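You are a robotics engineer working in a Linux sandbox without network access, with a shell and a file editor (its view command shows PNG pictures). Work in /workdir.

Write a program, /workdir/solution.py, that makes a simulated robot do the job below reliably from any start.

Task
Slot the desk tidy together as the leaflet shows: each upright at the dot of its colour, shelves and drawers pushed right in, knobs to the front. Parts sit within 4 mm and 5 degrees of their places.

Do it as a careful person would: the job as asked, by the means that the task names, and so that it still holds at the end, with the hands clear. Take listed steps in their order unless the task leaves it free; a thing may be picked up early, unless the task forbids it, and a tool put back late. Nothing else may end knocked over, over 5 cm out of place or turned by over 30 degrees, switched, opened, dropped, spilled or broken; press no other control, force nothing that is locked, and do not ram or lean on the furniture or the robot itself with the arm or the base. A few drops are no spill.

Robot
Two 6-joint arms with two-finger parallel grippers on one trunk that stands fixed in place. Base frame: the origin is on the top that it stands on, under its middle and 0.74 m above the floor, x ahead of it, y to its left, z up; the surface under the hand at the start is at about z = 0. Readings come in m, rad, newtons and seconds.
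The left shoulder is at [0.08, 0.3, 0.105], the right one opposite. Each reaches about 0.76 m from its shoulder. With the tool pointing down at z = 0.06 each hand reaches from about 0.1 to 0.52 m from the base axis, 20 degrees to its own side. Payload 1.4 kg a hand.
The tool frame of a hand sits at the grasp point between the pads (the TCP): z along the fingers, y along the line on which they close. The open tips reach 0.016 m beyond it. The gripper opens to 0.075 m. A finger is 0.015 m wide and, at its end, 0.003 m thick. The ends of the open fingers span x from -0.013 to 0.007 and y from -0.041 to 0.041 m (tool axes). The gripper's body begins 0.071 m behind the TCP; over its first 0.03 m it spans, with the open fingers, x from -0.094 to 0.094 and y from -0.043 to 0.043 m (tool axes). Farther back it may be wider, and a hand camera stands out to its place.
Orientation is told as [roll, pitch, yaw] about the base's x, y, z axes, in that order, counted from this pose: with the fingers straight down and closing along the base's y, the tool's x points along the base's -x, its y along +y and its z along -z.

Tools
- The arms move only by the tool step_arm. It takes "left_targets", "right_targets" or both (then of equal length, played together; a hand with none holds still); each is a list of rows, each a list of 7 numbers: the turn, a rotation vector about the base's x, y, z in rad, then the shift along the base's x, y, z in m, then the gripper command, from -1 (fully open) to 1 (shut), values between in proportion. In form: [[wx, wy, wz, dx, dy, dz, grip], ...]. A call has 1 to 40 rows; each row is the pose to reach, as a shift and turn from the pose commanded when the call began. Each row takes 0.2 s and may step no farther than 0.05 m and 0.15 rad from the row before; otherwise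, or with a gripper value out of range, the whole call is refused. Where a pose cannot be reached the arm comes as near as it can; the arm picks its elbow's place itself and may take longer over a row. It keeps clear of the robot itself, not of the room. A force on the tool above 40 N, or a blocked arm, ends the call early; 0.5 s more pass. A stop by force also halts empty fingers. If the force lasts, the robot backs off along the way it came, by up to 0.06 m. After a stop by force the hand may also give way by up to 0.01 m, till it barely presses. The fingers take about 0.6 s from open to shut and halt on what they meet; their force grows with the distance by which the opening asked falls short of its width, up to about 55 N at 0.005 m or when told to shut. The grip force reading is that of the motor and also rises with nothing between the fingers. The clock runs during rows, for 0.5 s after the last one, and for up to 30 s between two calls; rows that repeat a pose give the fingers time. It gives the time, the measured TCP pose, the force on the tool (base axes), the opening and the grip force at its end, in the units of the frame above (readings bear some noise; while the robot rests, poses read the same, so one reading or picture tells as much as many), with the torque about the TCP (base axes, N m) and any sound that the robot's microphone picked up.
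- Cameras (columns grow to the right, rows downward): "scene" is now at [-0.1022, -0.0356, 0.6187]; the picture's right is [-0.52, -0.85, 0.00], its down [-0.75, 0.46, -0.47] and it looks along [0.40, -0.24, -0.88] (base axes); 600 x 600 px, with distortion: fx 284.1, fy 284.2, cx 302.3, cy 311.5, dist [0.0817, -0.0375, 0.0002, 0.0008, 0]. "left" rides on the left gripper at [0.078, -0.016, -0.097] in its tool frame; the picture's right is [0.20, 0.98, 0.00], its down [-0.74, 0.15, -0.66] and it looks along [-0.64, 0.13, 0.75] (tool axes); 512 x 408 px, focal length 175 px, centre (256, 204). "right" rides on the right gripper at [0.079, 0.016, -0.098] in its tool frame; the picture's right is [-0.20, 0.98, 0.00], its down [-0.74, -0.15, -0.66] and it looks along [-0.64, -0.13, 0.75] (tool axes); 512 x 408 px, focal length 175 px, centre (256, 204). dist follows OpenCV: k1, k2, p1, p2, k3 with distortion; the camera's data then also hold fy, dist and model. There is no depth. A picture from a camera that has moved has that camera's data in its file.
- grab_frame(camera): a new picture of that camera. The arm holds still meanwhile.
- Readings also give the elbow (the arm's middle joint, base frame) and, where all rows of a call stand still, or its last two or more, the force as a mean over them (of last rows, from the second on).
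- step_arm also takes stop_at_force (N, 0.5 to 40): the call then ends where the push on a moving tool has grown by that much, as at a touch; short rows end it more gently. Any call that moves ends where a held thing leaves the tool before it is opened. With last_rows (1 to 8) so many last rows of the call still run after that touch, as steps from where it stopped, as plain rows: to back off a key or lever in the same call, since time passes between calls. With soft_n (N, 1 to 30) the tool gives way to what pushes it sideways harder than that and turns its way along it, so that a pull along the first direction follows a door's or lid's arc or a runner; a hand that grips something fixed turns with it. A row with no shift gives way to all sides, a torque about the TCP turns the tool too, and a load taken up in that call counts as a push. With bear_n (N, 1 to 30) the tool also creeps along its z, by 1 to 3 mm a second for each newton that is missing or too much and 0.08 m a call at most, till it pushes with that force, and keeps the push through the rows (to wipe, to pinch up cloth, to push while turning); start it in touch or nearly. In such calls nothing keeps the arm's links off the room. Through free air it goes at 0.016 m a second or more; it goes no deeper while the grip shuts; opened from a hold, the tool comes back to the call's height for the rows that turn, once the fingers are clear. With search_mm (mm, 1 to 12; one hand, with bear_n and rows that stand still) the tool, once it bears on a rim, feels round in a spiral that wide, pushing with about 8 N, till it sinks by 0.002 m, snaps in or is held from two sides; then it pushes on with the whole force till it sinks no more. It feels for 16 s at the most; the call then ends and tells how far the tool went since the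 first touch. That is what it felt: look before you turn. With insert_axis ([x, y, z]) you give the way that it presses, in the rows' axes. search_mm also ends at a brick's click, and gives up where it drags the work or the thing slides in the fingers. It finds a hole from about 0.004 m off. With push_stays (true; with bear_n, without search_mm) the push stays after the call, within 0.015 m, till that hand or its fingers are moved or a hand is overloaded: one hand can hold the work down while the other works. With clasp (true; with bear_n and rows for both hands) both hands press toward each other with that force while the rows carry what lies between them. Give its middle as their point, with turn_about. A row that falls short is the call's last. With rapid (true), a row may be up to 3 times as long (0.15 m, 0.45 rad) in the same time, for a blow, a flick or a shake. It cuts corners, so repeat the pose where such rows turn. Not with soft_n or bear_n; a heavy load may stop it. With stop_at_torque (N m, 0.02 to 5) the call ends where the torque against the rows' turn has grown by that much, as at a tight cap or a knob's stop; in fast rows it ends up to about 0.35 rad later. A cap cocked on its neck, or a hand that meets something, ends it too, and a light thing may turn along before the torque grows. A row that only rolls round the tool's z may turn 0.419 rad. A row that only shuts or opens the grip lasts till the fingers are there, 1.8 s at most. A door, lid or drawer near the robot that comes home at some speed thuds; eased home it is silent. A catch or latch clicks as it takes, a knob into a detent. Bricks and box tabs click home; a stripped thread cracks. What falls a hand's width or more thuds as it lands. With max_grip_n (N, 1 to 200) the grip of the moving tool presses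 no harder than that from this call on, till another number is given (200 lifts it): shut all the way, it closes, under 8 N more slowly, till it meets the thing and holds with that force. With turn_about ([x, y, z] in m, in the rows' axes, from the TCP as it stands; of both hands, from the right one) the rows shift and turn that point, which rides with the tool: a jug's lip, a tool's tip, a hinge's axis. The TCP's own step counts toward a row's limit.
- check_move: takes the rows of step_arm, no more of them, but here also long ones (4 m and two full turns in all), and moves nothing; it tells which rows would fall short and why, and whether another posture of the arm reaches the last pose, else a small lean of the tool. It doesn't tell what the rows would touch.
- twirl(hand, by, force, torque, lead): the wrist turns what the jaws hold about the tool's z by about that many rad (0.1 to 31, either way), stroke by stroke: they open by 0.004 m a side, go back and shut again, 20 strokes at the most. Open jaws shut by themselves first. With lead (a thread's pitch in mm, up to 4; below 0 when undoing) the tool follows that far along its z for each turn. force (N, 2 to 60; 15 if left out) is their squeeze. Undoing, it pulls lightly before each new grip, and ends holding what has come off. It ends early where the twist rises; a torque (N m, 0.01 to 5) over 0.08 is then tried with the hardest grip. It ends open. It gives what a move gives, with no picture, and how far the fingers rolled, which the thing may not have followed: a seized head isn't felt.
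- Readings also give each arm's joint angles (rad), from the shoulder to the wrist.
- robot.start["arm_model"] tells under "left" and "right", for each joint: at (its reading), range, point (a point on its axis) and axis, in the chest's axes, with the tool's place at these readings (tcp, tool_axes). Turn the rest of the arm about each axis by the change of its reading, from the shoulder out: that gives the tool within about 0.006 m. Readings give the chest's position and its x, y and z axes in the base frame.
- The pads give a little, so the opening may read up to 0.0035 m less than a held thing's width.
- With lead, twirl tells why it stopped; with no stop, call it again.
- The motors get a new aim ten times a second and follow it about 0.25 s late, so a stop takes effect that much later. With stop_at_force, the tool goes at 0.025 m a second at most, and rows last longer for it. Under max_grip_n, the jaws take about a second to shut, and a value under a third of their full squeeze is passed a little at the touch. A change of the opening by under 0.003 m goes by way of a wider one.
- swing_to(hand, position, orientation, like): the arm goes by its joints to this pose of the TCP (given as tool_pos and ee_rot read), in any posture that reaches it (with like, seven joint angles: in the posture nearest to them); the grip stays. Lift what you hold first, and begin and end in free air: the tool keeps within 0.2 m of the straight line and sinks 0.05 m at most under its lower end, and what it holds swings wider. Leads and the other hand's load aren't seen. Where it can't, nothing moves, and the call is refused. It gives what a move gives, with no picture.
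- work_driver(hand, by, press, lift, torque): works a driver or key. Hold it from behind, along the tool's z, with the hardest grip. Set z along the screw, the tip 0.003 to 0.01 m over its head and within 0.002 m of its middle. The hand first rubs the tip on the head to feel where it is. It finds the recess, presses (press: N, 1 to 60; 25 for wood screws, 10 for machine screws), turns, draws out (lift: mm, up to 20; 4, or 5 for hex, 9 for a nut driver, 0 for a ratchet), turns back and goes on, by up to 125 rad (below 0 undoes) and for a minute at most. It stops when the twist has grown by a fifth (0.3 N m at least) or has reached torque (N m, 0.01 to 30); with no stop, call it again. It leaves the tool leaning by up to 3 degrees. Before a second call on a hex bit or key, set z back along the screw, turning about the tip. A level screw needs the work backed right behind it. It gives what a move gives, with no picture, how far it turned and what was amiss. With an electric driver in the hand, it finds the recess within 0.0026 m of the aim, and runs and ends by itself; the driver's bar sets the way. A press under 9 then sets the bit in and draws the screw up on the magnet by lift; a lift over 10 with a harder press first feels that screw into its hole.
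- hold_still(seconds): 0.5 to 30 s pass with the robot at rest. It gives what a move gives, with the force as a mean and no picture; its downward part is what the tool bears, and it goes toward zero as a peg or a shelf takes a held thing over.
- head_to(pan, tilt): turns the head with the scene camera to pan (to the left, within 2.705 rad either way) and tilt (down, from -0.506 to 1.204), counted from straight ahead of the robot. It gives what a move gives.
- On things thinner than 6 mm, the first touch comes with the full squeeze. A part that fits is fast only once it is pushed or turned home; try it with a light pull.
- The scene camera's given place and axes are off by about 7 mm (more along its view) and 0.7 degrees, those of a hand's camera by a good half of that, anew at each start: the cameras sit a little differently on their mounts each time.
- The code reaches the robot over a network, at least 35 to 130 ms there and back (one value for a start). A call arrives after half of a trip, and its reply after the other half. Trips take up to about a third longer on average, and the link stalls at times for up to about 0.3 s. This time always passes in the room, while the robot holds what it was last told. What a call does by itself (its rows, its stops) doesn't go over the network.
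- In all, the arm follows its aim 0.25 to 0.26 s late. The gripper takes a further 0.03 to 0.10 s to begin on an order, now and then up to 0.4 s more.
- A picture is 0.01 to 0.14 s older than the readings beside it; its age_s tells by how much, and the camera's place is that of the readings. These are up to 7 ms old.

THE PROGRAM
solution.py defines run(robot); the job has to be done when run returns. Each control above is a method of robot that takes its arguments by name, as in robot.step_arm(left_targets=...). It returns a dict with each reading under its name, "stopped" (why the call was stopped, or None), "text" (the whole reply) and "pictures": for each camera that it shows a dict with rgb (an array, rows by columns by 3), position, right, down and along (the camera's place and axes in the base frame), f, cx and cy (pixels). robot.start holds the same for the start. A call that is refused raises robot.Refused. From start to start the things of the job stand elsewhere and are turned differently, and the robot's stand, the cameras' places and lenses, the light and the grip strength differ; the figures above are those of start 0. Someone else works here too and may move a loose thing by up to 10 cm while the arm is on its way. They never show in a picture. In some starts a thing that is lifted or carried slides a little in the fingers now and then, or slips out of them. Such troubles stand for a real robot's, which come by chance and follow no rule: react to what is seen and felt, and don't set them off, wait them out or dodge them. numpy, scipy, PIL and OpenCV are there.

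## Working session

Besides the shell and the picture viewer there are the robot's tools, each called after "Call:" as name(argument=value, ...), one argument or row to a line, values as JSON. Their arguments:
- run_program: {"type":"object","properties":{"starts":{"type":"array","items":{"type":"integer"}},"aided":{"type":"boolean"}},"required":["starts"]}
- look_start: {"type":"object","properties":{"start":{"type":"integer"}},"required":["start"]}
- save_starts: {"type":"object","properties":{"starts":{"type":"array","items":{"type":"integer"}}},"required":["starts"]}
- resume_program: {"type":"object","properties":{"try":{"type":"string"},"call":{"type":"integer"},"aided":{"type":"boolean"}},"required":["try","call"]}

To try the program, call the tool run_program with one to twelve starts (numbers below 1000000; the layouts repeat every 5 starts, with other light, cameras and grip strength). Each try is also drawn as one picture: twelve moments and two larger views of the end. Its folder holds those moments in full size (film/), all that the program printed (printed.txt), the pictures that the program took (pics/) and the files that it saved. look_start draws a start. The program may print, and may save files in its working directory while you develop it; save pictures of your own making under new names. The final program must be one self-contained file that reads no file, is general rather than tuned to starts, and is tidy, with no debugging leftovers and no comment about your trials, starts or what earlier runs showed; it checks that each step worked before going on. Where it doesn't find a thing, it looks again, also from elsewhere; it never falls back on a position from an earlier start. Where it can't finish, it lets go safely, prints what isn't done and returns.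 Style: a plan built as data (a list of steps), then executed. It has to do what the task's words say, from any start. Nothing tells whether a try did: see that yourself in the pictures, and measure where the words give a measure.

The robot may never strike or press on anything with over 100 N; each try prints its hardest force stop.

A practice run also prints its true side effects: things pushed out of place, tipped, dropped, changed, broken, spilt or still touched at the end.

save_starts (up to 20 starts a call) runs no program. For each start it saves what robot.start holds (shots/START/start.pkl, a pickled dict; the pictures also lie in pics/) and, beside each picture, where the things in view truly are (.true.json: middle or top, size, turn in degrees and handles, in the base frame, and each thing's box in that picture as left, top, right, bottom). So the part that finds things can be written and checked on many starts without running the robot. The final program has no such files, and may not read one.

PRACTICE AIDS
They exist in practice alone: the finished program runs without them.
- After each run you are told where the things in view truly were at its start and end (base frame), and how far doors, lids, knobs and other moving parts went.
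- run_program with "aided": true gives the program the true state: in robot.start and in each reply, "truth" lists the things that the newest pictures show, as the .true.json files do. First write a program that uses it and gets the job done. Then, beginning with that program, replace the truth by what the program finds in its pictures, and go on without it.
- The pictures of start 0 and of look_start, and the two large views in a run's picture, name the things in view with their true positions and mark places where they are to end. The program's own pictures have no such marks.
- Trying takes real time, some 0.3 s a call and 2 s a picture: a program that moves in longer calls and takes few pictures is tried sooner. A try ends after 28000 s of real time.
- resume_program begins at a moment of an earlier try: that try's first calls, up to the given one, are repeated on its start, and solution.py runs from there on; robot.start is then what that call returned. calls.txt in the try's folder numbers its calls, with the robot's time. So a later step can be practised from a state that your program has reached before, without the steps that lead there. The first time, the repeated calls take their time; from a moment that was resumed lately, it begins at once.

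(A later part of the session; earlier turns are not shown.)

```bash
cd /workdir; cat src/a_geom.py src/b_shape.py src/c_parts.py
```

```text
import cv2
import numpy as np
from scipy.sparse.csgraph import dijkstra
from scipy.spatial import ConvexHull
from scipy.spatial.transform import Rotation

MM = 0.001
DEG = np.pi / 180
HANDS = ("left", "right")


# ---------------------------------------------------------------- poses

def turn(vector):
    """Rotation matrix of a rotation vector."""
    return cv2.Rodrigues(np.array(vector, float))[0]


def turn_vector(matrix):
    """Rotation vector of a rotation matrix."""
    return Rotation.from_matrix(matrix[:3, :3]).as_rotvec()


def frame(rotation=None, origin=(0, 0, 0)):
    pose = np.eye(4)
    if rotation is not None:
        pose[:3, :3] = rotation
    pose[:3, 3] = origin
    return pose


def shift(x=0.0, y=0.0, z=0.0):
    return frame(None, (x, y, z))


def spin(x=0.0, y=0.0, z=0.0):
    return frame(turn((x, y, z)))


def inverse(pose):
    return frame(pose[:3, :3].T, -pose[:3, :3].T @ pose[:3, 3])


def apply(pose, points):
    return np.asarray(points) @ pose[:3, :3].T + pose[:3, 3]


def twist_pose(twist):
    """Pose of six numbers: shift, then rotation vector."""
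    return frame(turn(twist[3:]), twist[:3])


def pose_twist(pose):
    return np.r_[pose[:3, 3], turn_vector(pose)]


def on_table(x, y, yaw):
    return frame(turn((0, 0, yaw)), (x, y, 0))


def heading(pose):
    return np.arctan2(pose[1, 0], pose[0, 0])


def between(first, last, share):
    """The pose a share of the way along the straight line from first to last."""
    rotation = turn(share * turn_vector(last[:3, :3] @ first[:3, :3].T)) @ first[:3, :3]
    return frame(rotation, first[:3, 3] + share * (last[:3, 3] - first[:3, 3]))


def norm(vectors):
    return np.linalg.norm(vectors, axis=-1)


def cross(a, b):
    return np.stack([a[..., 1] * b[..., 2] - a[..., 2] * b[..., 1],
                     a[..., 2] * b[..., 0] - a[..., 0] * b[..., 2],
                     a[..., 0] * b[..., 1] - a[..., 1] * b[..., 0]], axis=-1)


# ---------------------------------------------------------------- solid models

PAINTS = {
    "white": (200, 200, 200), "dark": (45, 45, 45), "black": (35, 35, 35), "table": (135, 90, 55),
    "pine": (175, 145, 85), "board": (60, 125, 170), "red": (195, 60, 65), "yellow": (205, 170, 45),
    "green": (70, 155, 90), "blue": (70, 110, 215), "pink": (190, 100, 125), "mint": (105, 160, 110),
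    "purple": (125, 100, 175)}
PAINT_INDEX = {name: index for index, name in enumerate(PAINTS)}
PAINT_RGB = np.array(list(PAINTS.values()), float)


class Prism:
    """An outline (mm) drawn out along one axis; the outline's coordinates are the other two axes."""

    def __init__(self, outline, axis, low, high, paint="white"):
        outline = np.array(outline, float) * MM
        following = np.roll(outline, -1, axis=0)
        if np.sum(outline[:, 0] * following[:, 1] - outline[:, 1] * following[:, 0]) < 0:
            outline = outline[::-1]
        self.corner = outline
        self.side = np.roll(outline, -1, axis=0) - outline
        self.outward = self.side[:, ::-1] * (1, -1) / norm(self.side)[:, None]
        self.axis, self.plane = axis, [k for k in range(3) if k != axis]
        self.low, self.high = sorted((low * MM, high * MM))
        self.paint = PAINT_INDEX[paint]
        self.bounds = np.array([self.lift(outline.min(0), self.low), self.lift(outline.max(0), self.high)])

    def lift(self, flat, level):
        points = np.zeros(np.shape(flat)[:-1] + (3,))
        points[..., self.plane] = flat
        points[..., self.axis] = level
        return points

    def encloses(self, flat):
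        above = flat[:, 1:] - self.corner[:, 1]
        spans = (above < 0) != (above < self.side[:, 1])
        edge = self.corner[:, 0] + above * self.side[:, 0] / (self.side[:, 1] + 1e-12)
        return np.sum(spans & (flat[:, :1] < edge), axis=1) % 2 == 1

    def contains(self, points):
        level = points[:, self.axis]
        return (level > self.low) & (level < self.high) & self.encloses(points[:, self.plane])

    def cast(self, eye, rays):
        """Ray parameter of the first hit (inf for none) and the normal there."""
        reach, normal = np.full(len(rays), np.inf), np.zeros((len(rays), 3))
        slabs = (self.bounds[:, None] - eye) / (rays + 1e-12)
        near = np.flatnonzero(np.maximum(slabs.min(0).max(1), 0) <= slabs.max(0).min(1))
        if len(near) == 0:
            return reach, normal
        flat, rise, start = rays[near][:, self.plane], rays[near, self.axis] + 1e-12, eye[self.plane]
        facing = flat @ self.outward.T
        t = np.sum((self.corner - start) * self.outward, axis=1) / np.minimum(facing, -1e-12)
        along = (t * (flat @ self.side.T) + np.sum((start - self.corner) * self.side, axis=1))
        level = eye[self.axis] + t * rise[:, None]
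        t[(facing >= 0) | (t < 0) | (along < 0) | (along > np.sum(self.side ** 2, axis=1))
          | (level < self.low) | (level > self.high)] = np.inf
        wall = t.min(1)
        cap = (np.where(rise > 0, self.low, self.high) - eye[self.axis]) / rise
        cap[(cap < 0) | ~self.encloses(start + cap[:, None] * flat)] = np.inf
        reach[near] = np.minimum(wall, cap)
        normal[near] = np.where((cap < wall)[:, None], self.lift(0 * flat, -np.sign(rise)),
                                self.lift(self.outward[t.argmin(1)], 0))
        return reach, normal

    def edges(self):
        for level in (self.low, self.high):
            yield from zip(self.lift(self.corner, level), self.lift(self.corner + self.side, level))
        sharp = self.corner[np.sum(self.outward * np.roll(self.outward, 1, axis=0), axis=1) < 0.8]
        yield from zip(self.lift(sharp, self.low), self.lift(sharp, self.high))


def rectangle(u0, u1, v0, v1):
    return [(u0, v0), (u1, v0), (u1, v1), (u0, v1)]


def circle(u, v, radius, sides=12):
    angle = (np.arange(sides) + 0.5) * 2 * np.pi / sides
    radius = radius * 2 / (1 + np.cos(np.pi / sides))
    return np.c_[u + radius * np.cos(angle), v + radius * np.sin(angle)]


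def mirrored(half):
    """A whole outline from its right half."""
    return list(half) + [(-u, v) for u, v in reversed(half) if u]


def band(outline, axis, low, high):
    """The piece of an outline that lies between two levels of one coordinate."""
    outline = list(np.array(outline, float))
    for level, sign in ((low, 1), (high, -1)):
        kept = []
        for first, last in zip(outline, outline[1:] + outline[:1]):
            a, b = sign * (first[axis] - level), sign * (last[axis] - level)
            kept += [first] * int(a >= 0) + ([first + (last - first) * a / (a - b)] if a * b < 0 else [])
        outline = kept
    return outline


def block(x0, x1, y0, y1, z0, z1, paint="white"):
    return Prism(rectangle(x0, x1, y0, y1), 2, z0, z1, paint)


def spot(outline, axis, level, paint):
    return Prism(outline, axis, level - 0.03, level + 0.03, paint)


class Hull:
    """The convex wrapping of some corners."""

    def __init__(self, corners):
        wrap = ConvexHull(corners)
        self.corners, self.facets = corners[wrap.vertices], corners[wrap.simplices]
        self.planes = np.unique(wrap.equations.round(5), axis=0)
        self.bounds = np.array([corners.min(0), corners.max(0)])

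    def distance(self, points):
        return (points @ self.planes[:, :3].T + self.planes[:, 3]).max(-1)

    def dots(self, spacing):
        """The corners, and points strewn over the surface."""
        share = np.array([(i, j, 24 - i - j) for i in range(25) for j in range(25 - i)]) / 24
        points = np.r_[self.corners, (share @ self.facets).reshape(-1, 3)]
        first = np.unique(np.floor(points / spacing + 0.37), axis=0, return_index=True)[1]
        return points[np.union1d(first, np.arange(len(self.corners)))]


class Shape:
    """Prisms and thin painted marks on them, with points strung along all their real edges."""

    SPACING = 2.5 * MM

    def __init__(self, solids, marks=()):
        self.solids, self.prisms = list(solids), list(solids) + list(marks)
        points, tangents = self.string(edge for solid in self.solids for edge in solid.edges())
        real = self.is_crease(points, tangents)
        points, tangents = points[real], tangents[real]
        for mark in marks:
            level = (mark.low + mark.high) / 2
            rim = self.string(zip(mark.lift(mark.corner, level), mark.lift(mark.corner + mark.side, level)))
            points, tangents = np.r_[points, rim[0]], np.r_[tangents, rim[1]]
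        unique = np.sort(np.unique(np.round(points / (0.6 * MM)), axis=0, return_index=True)[1])
        self.points, self.tangents = points[unique], tangents[unique]
        self.hull = Hull(np.concatenate([solid.lift(solid.corner, level) for solid in self.solids
                                         for level in (solid.low, solid.high)]))
        self.bounds, self.middle = self.hull.bounds, self.hull.bounds.mean(0)

    def string(self, edges):
        points, tangents = [], []
        for first, last in edges:
            length = norm(last - first)
            count = max(1, round(length / self.SPACING))
            points.append(first + np.outer((np.arange(count) + 0.5) / count, last - first))
            tangents.append(np.tile((last - first) / length, (count, 1)))
        return np.concatenate(points), np.concatenate(tangents)

    def contains(self, points):
        return np.any([solid.contains(points) for solid in self.solids], axis=0)

    def is_crease(self, points, tangents):
        first = cross(tangents, np.array([0.36, 0.48, 0.8]))
        first /= norm(first)[:, None]
        second = cross(tangents, first)
        filled = sum(self.contains(points + 0.1 * MM * (np.cos(angle) * first + np.sin(angle) * second))
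                     .astype(int) for angle in (np.arange(12) + 0.3) * np.pi / 6)
        return (filled > 0) & (filled < 12) & (filled != 6)


class Wires(Shape):
    """Bare lines (mm) that hide nothing."""

    def __init__(self, lines):
        lines = [np.array(line, float) * MM for line in lines]
        self.points, self.tangents = self.string(edge for line in lines for edge in zip(line, line[1:]))
        self.prisms, self.bounds = [], np.zeros((2, 3))


def cast(bodies, eye, rays):
    """First hits of rays on (shape, pose) pairs: ray parameter, normal, paint and the body's index."""
    reach, normal = np.full(len(rays), np.inf), np.zeros((len(rays), 3))
    paint, owner = np.full(len(rays), -1), np.full(len(rays), -1)
    for index, (shape, pose) in enumerate(bodies):
        local_eye, local = apply(inverse(pose), eye), rays @ pose[:3, :3]
        slabs = (shape.bounds[:, None] + [[[-MM]], [[MM]]] - local_eye) / (local + 1e-12)
        near = np.flatnonzero(np.maximum(slabs.min(0).max(1), 0) <= slabs.max(0).min(1))
        for prism in shape.prisms if len(near) else ():
            t, n = prism.cast(local_eye, local[near])
            closer = t < reach[near]
            hit = near[closer]
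            reach[hit], normal[hit] = t[closer], n[closer] @ pose[:3, :3].T
            paint[hit], owner[hit] = prism.paint, index
    return reach, normal, paint, owner


# ---------------------------------------------------------------- the kit, in mm
# Each part's own frame is turned as it stands in the tidy: x to the right, y to the back, z up.

SLOT_X = {"red": -96.5, "yellow": -36.5, "green": 36.5, "blue": 96.5}
SHELF_LEVELS = (57.5, 102.0)
PANEL_Y, RAIL_Y, BOARD_Y = -39.3, 25.0, 45.3


def base_shape():
    edges = [-111] + [x + side for x in SLOT_X.values() for side in (-4.75, 4.75)] + [111]
    solids = [block(-111, 111, -58, 58, 0, 5, "dark"), block(-111, 111, -58, -36.2, 0, 20),
              block(-111, 111, 30.2, 42.1, 0, 20), block(-111, 111, 48.6, 58, 0, 20),
              block(-111, -80.2, 42.1, 48.6, 0, 20), block(80.2, 111, 42.1, 48.6, 0, 20)]
    solids[0] = block(-105, 105, -50, 50, 0, 5)
    solids += [block(left, right, -36.2, 30.2, 0, 20) for left, right in zip(edges[::2], edges[1::2])]
    return Shape(solids, [spot(circle(x, -52.6, 4.3), 2, 20, colour) for colour, x in SLOT_X.items()])


def upright_shape(colour, left, right):
    """left and right tell the grooves of each face: "panel", or the number of shelves."""
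    profile = [(-36, 7), (-35, 6), (29, 6), (30, 7), (30, 20), (42, 20), (42, 148), (28.3, 148), (28.3, 134), (21.7, 134),
               (21.7, 148), (0, 148), (-16, 142.5), (-48, 117), (-48, 20), (-36, 20)]
    solids = [Prism(profile, 0, -1.5, 1.5)]
    for side, grooves in ((-1, left), (1, right)):
        if grooves == "panel":
            axis, cuts = 0, [PANEL_Y - 3.3, PANEL_Y + 3.3]
        else:
            axis, cuts = 1, [level + rise for level in SHELF_LEVELS[:grooves] for rise in (0, 6.6)]
        cuts = [-200] + cuts + [200]
        solids += [Prism(band(profile, axis, low, high), 0, 1.5 * side, 4.5 * side)
                   for low, high in zip(cuts[::2], cuts[1::2])]
    marks = [spot(circle(3, 130, 8.5), 0, side, colour) for side in (-4.5, 4.5)]
    return Shape(solids, marks + [spot(rectangle(-3.8, 3.8, 0.5, 18), 2, 148, colour)])


def board_shape():
    return Shape([Prism(mirrored([(80, 6), (80, 20), (101, 20), (101, 124)]), 1, -3, 3, "board")])


def rail_shape():
    notch = [(-7.2, 0), (-4.8, 5), (-4.8, 14), (4.8, 14), (4.8, 5), (7.2, 0)]
    outline = [(SLOT_X[colour] + x, z) for colour in ("green", "blue") for x, z in notch]
    outline += [(111, 0), (111, 34), (105, 40)]
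    outline += [(26 * np.cos(a), 41 + 26 * np.sin(a)) for a in np.linspace(-0.04, 1.4, 6)]
    return Shape([Prism(mirrored(outline), 1, -3, 3)])


def panel_shape():
    outline = mirrored([(33, 0), (35, 2), (35, 74), (16, 74), (13.5, 68), (7.5, 63.3), (0, 62)])
    return Shape([Prism(outline, 1, -3, 3)], [spot(circle(0, 35, 20, 16), 1, -3, "yellow")])


def shelf_shape():
    return Shape([Prism(mirrored([(26.5, -45), (28.5, -43), (28.5, 43), (26.5, 45)]), 2, 0, 6)])


def drawer_shape(paint):
    solids = [block(-24.5, 24.5, -45, 45, 0, 3, paint), Prism(circle(0, 17.5, 6.5, 10), 1, -55, -50),
              Prism(circle(0, 17.5, 3.5, 8), 1, -50, -45)]
    for side in (-1, 1):
        solids += [block(*sorted((21.5 * side, 24.5 * side)), -45, 45, 0, 35, paint),
                   block(-24.5, 24.5, *sorted((42 * side, 45 * side)), 0, 35, paint)]
    return Shape(solids)


def rest_shape():
    return Shape([block(-125, 125, y - 5, y + 5, 0, 14, "pine") for y in (-22, 22)])


def leaflet_shape():
    return Shape([Prism([(-96, 0), (96, 0), (0, 265)], 0, -210, 210)])


# ---------------------------------------------------------------- the gripper, in mm in the tool's frame

def finger_lines(hand, opening):
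    """The edges of the two fingers that stand out in the hand's own camera."""
    lines = []
    for near, (bend, top) in ((True, ((25.2, -53.8), -61.5)), (False, ((22.9, -48.5), -68))):
        outer = [(5.9, 2.7, 15), (5.9, 7.5, -11.7), (5.9, *bend), (5.9, bend[0], top)]
        outer += [(-24, bend[0], top)] * near
        side = -1 if near == (hand == "left") else 1
        lines += [[(x, side * (y + opening / MM / 2), z) for x, y, z in line]
                  for line in (outer, [(-5.3, -0.5, 14.9), (-48.4, 2.1, -32.2)])]
    return lines


def gripper_lumps(opening):
    """Corners of convex lumps that together cover the fingers and the gripper's body."""
    cuts = [(-6, 0, 3, 16), (-30, 1, 7.6, -12), (-66, 3, 25, -50), (-90, 4, 25.5, -68)]
    lumps = []
    for side in (-1, 1):
        rings = [[(x, side * (y + opening / MM / 2), z) for x in (6, back) for y in (inner, outer)]
                 for back, inner, outer, z in cuts]
        lumps += [lower + upper for lower, upper in zip(rings, rings[1:])]
    lumps.append([(x, y, z) for x in (6, -94) for y in (-48, 48) for z in (-63, -100)])
    lumps.append([(x, y, z) for x in (-14, -74) for y in (-30, 30) for z in (-100, -165)])
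    return np.array(lumps) * MM
```

```bash
cd /workdir; cat src/d_vision.py src/e_kin.py src/f_room.py
```

```text
# ---------------------------------------------------------------- pictures

class View:
    """A picture with its lens, and the camera's pose as read and as believed."""

    def __init__(self, picture):
        self.rgb = cv2.GaussianBlur(picture["rgb"].astype(np.float32), (0, 0), 0.5)
        self.focal = np.array([picture["f"], picture.get("fy", picture["f"])])
        self.centre = np.array([picture["cx"], picture["cy"]]) - 0.5
        self.dist = np.array(picture.get("dist", np.zeros(5)), float)
        axes = Rotation.from_matrix(np.c_[picture["right"], picture["down"], picture["along"]])
        self.read = frame(axes.as_matrix(), picture["position"])
        self.pose = self.read.copy()
        self.size = np.array(self.rgb.shape[1::-1])
        self.blind = np.zeros(self.rgb.shape[:2], bool)

    def pixels(self, points):
        """Where points given in the camera's frame fall in the picture."""
        flat = points[..., :2] / np.maximum(points[..., 2:], 1e-3)
        if self.dist.any():
            k1, k2, p1, p2, _ = self.dist
            x, y = flat[..., 0], flat[..., 1]
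            r2 = np.minimum(x * x + y * y, 2.0)
            scale = 1 + k1 * r2 + k2 * r2 * r2
            flat = np.stack([x * scale + 2 * p1 * x * y + p2 * (r2 + 2 * x * x),
                             y * scale + 2 * p2 * x * y + p1 * (r2 + 2 * y * y)], axis=-1)
        return flat * self.focal + self.centre

    def rays(self, pixels):
        """Directions in the camera's frame, with a depth of one."""
        flat = (np.asarray(pixels, float) - self.centre) / self.focal
        if self.dist.any():
            flat = cv2.undistortPoints(flat.reshape(-1, 1, 2), np.eye(3), self.dist).reshape(flat.shape)
        return np.concatenate([flat, np.ones(flat.shape[:-1] + (1,))], axis=-1)

    def shows(self, pixels, border=2):
        inside = np.all((pixels > border) & (pixels < self.size - 1 - border), axis=-1)
        column, row = np.moveaxis(np.clip(np.round(pixels), 0, self.size - 1).astype(int), -1, 0)
        return inside & ~self.blind[row, column]

    def colours(self, pixels):
        grid = pixels.reshape(len(pixels), -1, 2).astype(np.float32)
        found = cv2.remap(self.rgb, grid, None, cv2.INTER_CUBIC, borderMode=cv2.BORDER_REPLICATE)
        return found.reshape(pixels.shape[:-1] + (3,))


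def freedom(pivot, shifts_mm, turns_deg):
    """Twists (columns) for shifts along and turns about the axes of a pivot pose, each one spread large."""
    axes, origin = pivot[:3, :3].T, pivot[:3, 3]
    twists = np.r_[np.c_[axes, 0 * axes] * MM, np.c_[cross(origin, axes), axes] * DEG]
    spreads = np.r_[np.broadcast_to(shifts_mm, 3), np.broadcast_to(turns_deg, 3)].astype(float)
    return (twists * spreads[:, None])[spreads > 0].T


def screw(twist):
    """The motion that a twist leads to."""
    move, rotation = twist[:3], twist[3:]
    bent = cross(rotation, move)
    return frame(turn(rotation), move + bent / 2 + cross(rotation, bent) / 6)


class Outline:
    """The visible edge points of some bodies in a view, and the picture's edges found across each."""

    def __init__(self, view, bodies, others, reach):
        eye = inverse(view.pose)
        bodies = [(shape, eye @ pose) for shape, pose in bodies]
        scene = bodies + [(shape, eye @ pose) for shape, pose in others]
        points = np.concatenate([apply(pose, shape.points) for shape, pose in bodies])
        tangents = np.concatenate([shape.tangents @ pose[:3, :3].T for shape, pose in bodies])
        pixels = view.pixels(points)
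        along = view.pixels(points + tangents * Shape.SPACING) - pixels
        length = norm(along) + 1e-9
        thinned = np.diff(np.floor(np.cumsum(np.minimum(length / 2.5, 1))), prepend=0) > 0
        keep = np.flatnonzero(thinned & (points[:, 2] > 0.03) & view.shows(pixels))
        keep = keep[(1 - cast(scene, np.zeros(3), points[keep])[0]) * norm(points[keep]) < 0.4 * MM]
        self.view, self.count = view, len(keep)
        self.points, self.pixels = points[keep], pixels[keep]
        along = along[keep] / length[keep, None]
        self.normals = along[:, ::-1] * (1, -1)
        if self.count:
            self.find_edges(along, self.expected_contrast(scene, eye), reach)

    def expected_contrast(self, scene, eye):
        up, height = eye[:3, 2], self.view.pose[2, 3]
        rays = self.view.rays(np.r_[self.pixels + 0.6 * self.normals, self.pixels - 0.6 * self.normals])
        _, normal, paint, _ = cast(scene, np.zeros(3), rays)
        colour = PAINT_RGB[paint] * (0.65 + 0.35 * normal @ up)[:, None]
        ground = apply(self.view.pose, rays * (height / np.maximum(-rays @ up, 1e-6))[:, None])
        on_top = (paint < 0) & (np.abs(ground[:, 0] - 0.3) < 0.4) & (np.abs(ground[:, 1]) < 0.8)
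        colour[paint < 0] = np.nan
        colour[on_top] = PAINTS["table"]
        return np.nan_to_num(colour[:self.count] - colour[self.count:])

    def find_edges(self, along, contrast, reach):
        steps = np.arange(-reach - 1, reach + 1.01, 0.5)
        lines = self.pixels[:, None] + steps[None, :, None] * self.normals[:, None]
        colour = sum(self.view.colours(lines + k * along[:, None]) for k in (-1, 0, 1)) / 3
        slope = (colour[:, 2:] - colour[:, :-2]) * self.view.shows(lines[:, 1:-1], 0)[..., None]
        size = norm(contrast)
        known = size > 35
        signed = np.einsum("nsc,nc->ns", slope, contrast / (size[:, None] + 1e-9))
        response = np.where(known[:, None], np.maximum(signed, 0), norm(slope))
        before, at, after = response[:, :-2], response[:, 1:-1], response[:, 2:]
        strength = np.where((at >= before) & (at > after) & (at > 4), at * at / (at * at + 150), 0)
        place = steps[2:-2] + 0.25 * (after - before) / np.maximum(2 * at - before - after, 1e-6)
        best = np.argsort(-strength, axis=1)[:, :2 + reach // 2]
        self.weight = np.where(known, 1.0, 0.5)
        self.strength = np.take_along_axis(strength, best, 1)
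        self.offset = np.where(self.strength > 0, np.take_along_axis(place, best, 1), 1e3)

    def travel(self, motion):
        """How far each point goes across its edge, in pixels, if the bodies move so in the camera's frame."""
        return np.sum((self.view.pixels(apply(motion, self.points)) - self.pixels) * self.normals, axis=1)

    def slopes(self, twists):
        return np.stack([self.travel(screw(twist * 0.01)) * 100 for twist in twists.T], axis=1)

    def support(self, travel, width):
        """Each point's best edge: how well it fits, and how far off it lies."""
        miss = self.offset - travel[:, None]
        match = self.strength * np.exp(-0.5 * (miss / width) ** 2)
        best = match.argmax(1)
        rows = np.arange(self.count)
        return match[rows, best], miss[rows, best]

    def search(self, twists, reach, start):
        """The amounts of the twists that lay the most points on edges."""
        slopes = self.slopes(twists).astype(np.float32)
        grid = np.arange(-reach - 1, reach + 1.01, 0.5)
        random = np.random.default_rng(0)
        rows = (np.arange(self.count) * len(grid)).astype(np.int32)
        seeds, spread = -start[None], 1.0
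        for width, draws in ((2.0, 2500), (1.6, 800), (1.2, 600), (0.9, 500), (0.8, 400)):
            match = self.strength[:, None] * np.exp(-0.5 * ((self.offset[:, None] - grid[:, None]) / width) ** 2)
            table = (match.max(2) * self.weight[:, None]).ravel()
            tries = seeds[random.integers(len(seeds), size=draws)]
            tries = np.r_[seeds, 0 * seeds[:1], tries + spread * random.normal(size=tries.shape)]
            cells = np.clip(2 * (tries.astype(np.float32) @ slopes.T + reach + 1) + 0.5, 0, len(grid) - 1)
            score = table[cells.astype(np.int32) + rows].sum(1) / self.weight.sum()
            score -= 0.004 * np.sum((tries + start) ** 2, axis=1)
            seeds, spread = tries[np.argsort(-score)[:12]], spread * 0.42
        return seeds[0]


class Fit:
    """Lays the edges of rigidly joined bodies on those of a picture.

    twists (base frame) tell how the bodies may lie off their given poses. motion is the correction,
    quality the share of the visible outline that was found, and count the number of points on it.
    """

    def __init__(self, view, bodies, twists, others=(), reach=10):
        eye = inverse(view.pose)
        rotation = eye[:3, :3]
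        turns = rotation @ twists[3:]
        local = np.r_[rotation @ twists[:3] + cross(eye[:3, 3], turns.T).T, turns]
        self.amounts = np.zeros(twists.shape[1])
        self.motion, self.quality, self.count = np.eye(4), 0.0, 0
        self.doubt = twists @ twists.T
        for span in ([reach] if reach > 3 else []) + [3, 2]:
            outline = Outline(view, [(shape, self.motion @ pose) for shape, pose in bodies], others, span)
            if outline.count < 12:
                self.quality = 0.0
                return
            step = outline.search(local, span, self.amounts) if span > 3 else 0 * self.amounts
            slopes = outline.slopes(local)
            for width in (1.0, 0.8, 0.6, 0.5) if span > 2 else (0.5, 0.45, 0.4):
                match, miss = outline.support(outline.travel(screw(local @ step)), width)
                weighted = slopes.T * match * outline.weight / 0.6 ** 2
                firmness = weighted @ slopes + np.eye(len(step))
                step = step + np.linalg.solve(firmness, weighted @ np.clip(miss, -3, 3) - self.amounts - step)
            self.amounts = self.amounts + step
            self.motion = screw(twists @ step) @ self.motion
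        match, self.miss = outline.support(outline.travel(screw(local @ step)), 0.8)
        self.outline, self.match, self.count = outline, match, outline.count
        self.quality = np.average(match, weights=outline.weight)
        self.doubt = twists @ np.linalg.solve(firmness, twists.T)


# ---------------------------------------------------------------- the arm's geometry

JOINT_RANGE = np.array([[-2.583, -1.536, 0.035, -1.536, 0.035, -2.06], [3.019, 2.06, 3.054, 1.536, 3.107, 2.06]])
JOINT_LEVER = np.array([0.4, 0.45, 0.4, 0.28, 0.22, 0.12])
TOOL_DOWN = np.diag([-1.0, 1.0, -1.0])
UPPER_ARM, FOREARM, WRIST_DROP = 0.264, np.array([0.245, 0.0, 0.06]), 0.074
TOOL_FROM_WRIST = np.array([0.044, 0.0, 0.1662])


def about(axis, angles):
    """Rotation matrices about one of the three axes."""
    first, second = (axis + 1) % 3, (axis + 2) % 3
    matrix = np.zeros(np.shape(angles) + (3, 3))
    matrix[..., axis, axis] = 1
    matrix[..., first, first] = matrix[..., second, second] = np.cos(angles)
    matrix[..., second, first] = np.sin(angles)
    matrix[..., first, second] = -np.sin(angles)
    return matrix


class Linkage:
    """Six joint angles to a tool pose and back, for one or many at a time."""

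    def __init__(self, hand):
        self.side = 1 if hand == "left" else -1
        self.foot = np.array([0.06, 0.3 * self.side, 0.105])

    def unfold(self, joints):
        """The tool's pose, and the places of the shoulder, the elbow and the two wrist joints."""
        q = np.moveaxis(np.asarray(joints), -1, 0)
        swung = about(2, -self.side * q[0])
        wrist = swung @ about(1, q[1] + q[2] + q[3] - np.pi)
        places = [self.foot + 0.02 * swung[..., 0]]
        places.append(places[-1] + UPPER_ARM * (swung @ about(1, q[1]))[..., 2])
        places.append(places[-1] + swung @ about(1, q[1] + q[2] - np.pi / 2) @ FOREARM)
        places.append(places[-1] - WRIST_DROP * wrist[..., 2])
        pose = np.zeros(q.shape[1:] + (4, 4))
        pose[..., :3, :3] = wrist @ about(0, self.side * (q[4] - np.pi / 2)) @ about(2, self.side * q[5]) @ TOOL_DOWN
        pose[..., :3, 3] = places[-1] + pose[..., :3, :3] @ TOOL_FROM_WRIST
        pose[..., 3, 3] = 1
        return pose, np.stack(places, axis=-2)

    def pose(self, joints):
        return self.unfold(joints)[0]

    def twists(self, joints):
        """How the hand moves for a small turn of each joint (columns)."""
        change = (self.pose(joints + 1e-6 * np.eye(6)) @ inverse(self.pose(joints)) - np.eye(4)) / 1e-6
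        return change[:, [0, 1, 2, 2, 0, 1], [3, 3, 3, 1, 2, 0]].T

    def joints(self, pose):
        """The joint angles of a pose; not-a-number where the arm is too short."""
        wrist = pose[..., :3, 3] - pose[..., :3, :3] @ TOOL_FROM_WRIST - self.foot
        swing = np.arctan2(wrist[..., 1], wrist[..., 0])
        local = about(2, -swing) @ pose[..., :3, :3] @ TOOL_DOWN
        pitch = np.arctan2(local[..., 0, 2], local[..., 2, 2])
        out = norm(wrist[..., :2]) - 0.02 + WRIST_DROP * np.sin(pitch)
        up = wrist[..., 2] + WRIST_DROP * np.cos(pitch)
        span, lower = np.hypot(out, up), norm(FOREARM)
        with np.errstate(invalid="ignore"):
            shoulder = np.arctan2(out, up) - np.arccos((UPPER_ARM ** 2 + span ** 2 - lower ** 2) / (2 * UPPER_ARM * span))
            elbow = np.arccos((span ** 2 - UPPER_ARM ** 2 - lower ** 2) / (2 * UPPER_ARM * lower))
        elbow = elbow + np.arctan2(FOREARM[2], FOREARM[0])
        return np.stack([-self.side * swing, shoulder, elbow, pitch + np.pi - shoulder - elbow,
                         np.pi / 2 - self.side * np.arcsin(np.clip(local[..., 1, 2], -1, 1)),
                         self.side * np.arctan2(local[..., 1, 0], local[..., 1, 1])], axis=-1)

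    def eased(self, pose, room=0.06):
        """The pose, leaned outward about its tool point as little as gives the joints some room."""
        outward = (pose[:3, 3] - self.foot) * (1, 1, 0)
        axis = cross(outward, np.array([0, 0, 1.0])) / norm(outward)
        poses = np.array([frame(turn(axis * lean * DEG) @ pose[:3, :3], pose[:3, 3]) for lean in range(21)])
        return poses[np.argmax(np.minimum(leeway(self.joints(poses)), room))]


def leeway(joints):
    """How far the nearest joint is from the end of its travel or the arm from full stretch, in rad."""
    room = np.minimum(joints - JOINT_RANGE[0], JOINT_RANGE[1] - joints)
    room[..., 2] = np.minimum(room[..., 2], joints[..., 2] - 0.5)
    return np.nan_to_num(room.min(-1), nan=-1.0)


# ---------------------------------------------------------------- the things on the table

class Thing:
    """Something that stands on the table, sits in another thing or is held by an arm."""

    def __init__(self, name, shape):
        self.name, self.shape = name, shape
        self.carrier, self.seat = None, None

    def put(self, carrier, seat):
        self.carrier, self.seat = carrier, seat

    @property
    def pose(self):
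        return self.seat if self.carrier is None else self.carrier.pose @ self.seat

    @property
    def root(self):
        return self.carrier.root if isinstance(self.carrier, Thing) else self

    @property
    def body(self):
        return self.shape, self.pose


def rod(first, last, radius):
    """A hull round a straight stretch."""
    ball = np.array([(x, y, z) for x in (-1, 0, 1) for y in (-1, 0, 1) for z in (-1, 0, 1) if (x, y, z).count(0) == 1])
    return Hull(np.r_[first + 0.8 * radius * ball, last + 0.8 * radius * ball])


TRUNK = [rod(np.array([0, 0, 0.0]), np.array([0, 0, 0.05]), 0.065),
         rod(np.array([0, 0, 0.05]), np.array([-0.12, 0, 0.6]), 0.04)]
LINK_RADIUS, CAMERA_RADIUS = 0.045, 0.022


class Sweep:
    """How near an arm, with its fingers at some opening and its load, comes to a set of (hull, pose) pairs."""

    def __init__(self, arm, obstacles, opening, load=()):
        self.link = arm.link
        self.obstacles = [(hull, inverse(pose), apply(pose, hull.corners)) for hull, pose in obstacles]
        skin = [Hull(lump).dots((9 if lump[:, 2].min() > -0.07 else 18) * MM) for lump in gripper_lumps(opening)]
        skin += [apply(seat, shape.hull.dots(12 * MM)) for shape, seat in load]
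        stalk = np.linspace(arm.mount[:3, 3], (-0.02, 0, -0.13), 4)
        self.skin = np.concatenate(skin + [stalk]).astype(np.float32)
        self.radius = np.r_[np.zeros(len(self.skin) - 4), [CAMERA_RADIUS] * 4, [LINK_RADIUS] * 13]

    def gaps(self, joints):
        """The least distance to the table and the obstacles, for each row of joint angles."""
        pose, places = self.link.unfold(joints)
        steps = np.linspace(0, 1, 6)[:, None]
        points = np.concatenate([self.skin @ pose[:, :3, :3].transpose(0, 2, 1) + pose[:, None, :3, 3],
                                 places[:, :1] + steps[1:] * (places[:, 1:2] - places[:, :1]),
                                 places[:, 1:2] + steps * (places[:, 2:3] - places[:, 1:2]),
                                 places[:, 3:], (places[:, 2:3] + places[:, 3:]) / 2], axis=1)
        gaps = np.minimum((points[..., 2] - self.radius).min(1), 0.05)
        low, high = points.min(1), points.max(1)
        for hull, local, corners in self.obstacles:
            first, last = corners.min(0) - 0.09, corners.max(0) + 0.09
            near = np.flatnonzero(np.all((high > first) & (low < last), axis=1))
            if len(near):
                distance = hull.distance(apply(local, points[near])) - self.radius
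                gaps[near] = np.minimum(gaps[near], distance.min(1))
        return gaps

    def line(self, first, last):
        count = 2 + int(np.abs(last - first) @ JOINT_LEVER / 0.02)
        return np.linspace(first, last, count)

    def exits(self, joints):
        """Joint angles on straight lines out from a pose: up, and along the gap between the fingers."""
        pose = self.link.pose(joints)
        along = cross(pose[:3, 1], np.array([0, 0, 1.0]))
        poses = [shift(*far * (ahead * along + (0, 0, up))) @ pose @ spin(y=far * lean)
                 for ahead, up in ((0, 1), (1, 0.1), (-1, 0.1), (0.7, 0.7), (-0.7, 0.7))
                 for far in (0.03, 0.06, 0.09, 0.12, 0.16) for lean in (-2.5, 0, 2.5)]
        return self.link.joints(np.array(poses))

    def route(self, first, last, margin):
        """Corners of a free way through joint space, or None."""
        ends = self.gaps(np.array([first, last]))
        random = np.random.default_rng(0)

        def is_free(joints):
            spare = norm((joints[:, None] - [first, last]) * JOINT_LEVER) * 0.1 + ends - 3 * MM
            return self.gaps(joints) >= np.minimum(spare.min(1), margin)

        if is_free(self.line(first, last)).all():
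            return np.array([first, last])
        for count, spread in ((150, 0.3), (400, 0.55)):
            share = np.clip(random.uniform(-0.3, 1.3, (count, 1)), 0, 1)
            nodes = first + share * (last - first)
            nodes += random.normal((0, -0.5, -0.3, -0.3, 0, 0), (0.6, 0.7, 0.7, 1, 0.5, 0.8), nodes.shape) \
                * spread * random.uniform(0.2, 1.4, share.shape)
            nodes = np.r_[nodes, self.exits(first), self.exits(last)]
            nodes = nodes[leeway(nodes) > 0.03]
            nodes = np.r_[[first, last], nodes[is_free(nodes)]]
            cost = norm((nodes[:, None] - nodes) * JOINT_LEVER)
            cost, tried = cost + cost ** 2 + 0.08, set()
            while len(tried) < 400:
                before = dijkstra(cost, indices=1, return_predecessors=True)[1]
                if before[0] < 0:
                    break
                way = [0]
                while way[-1] != 1:
                    way.append(before[way[-1]])
                for a, b in zip(way, way[1:]):
                    if (a, b) not in tried:
                        tried.add((a, b))
                        if not is_free(self.line(nodes[a], nodes[b])).all():
                            cost[a, b] = cost[b, a] = np.inf
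                            break
                else:
                    return nodes[way]
            debug("route failed", ends, len(nodes), len(tried), first, last)
        return None
```

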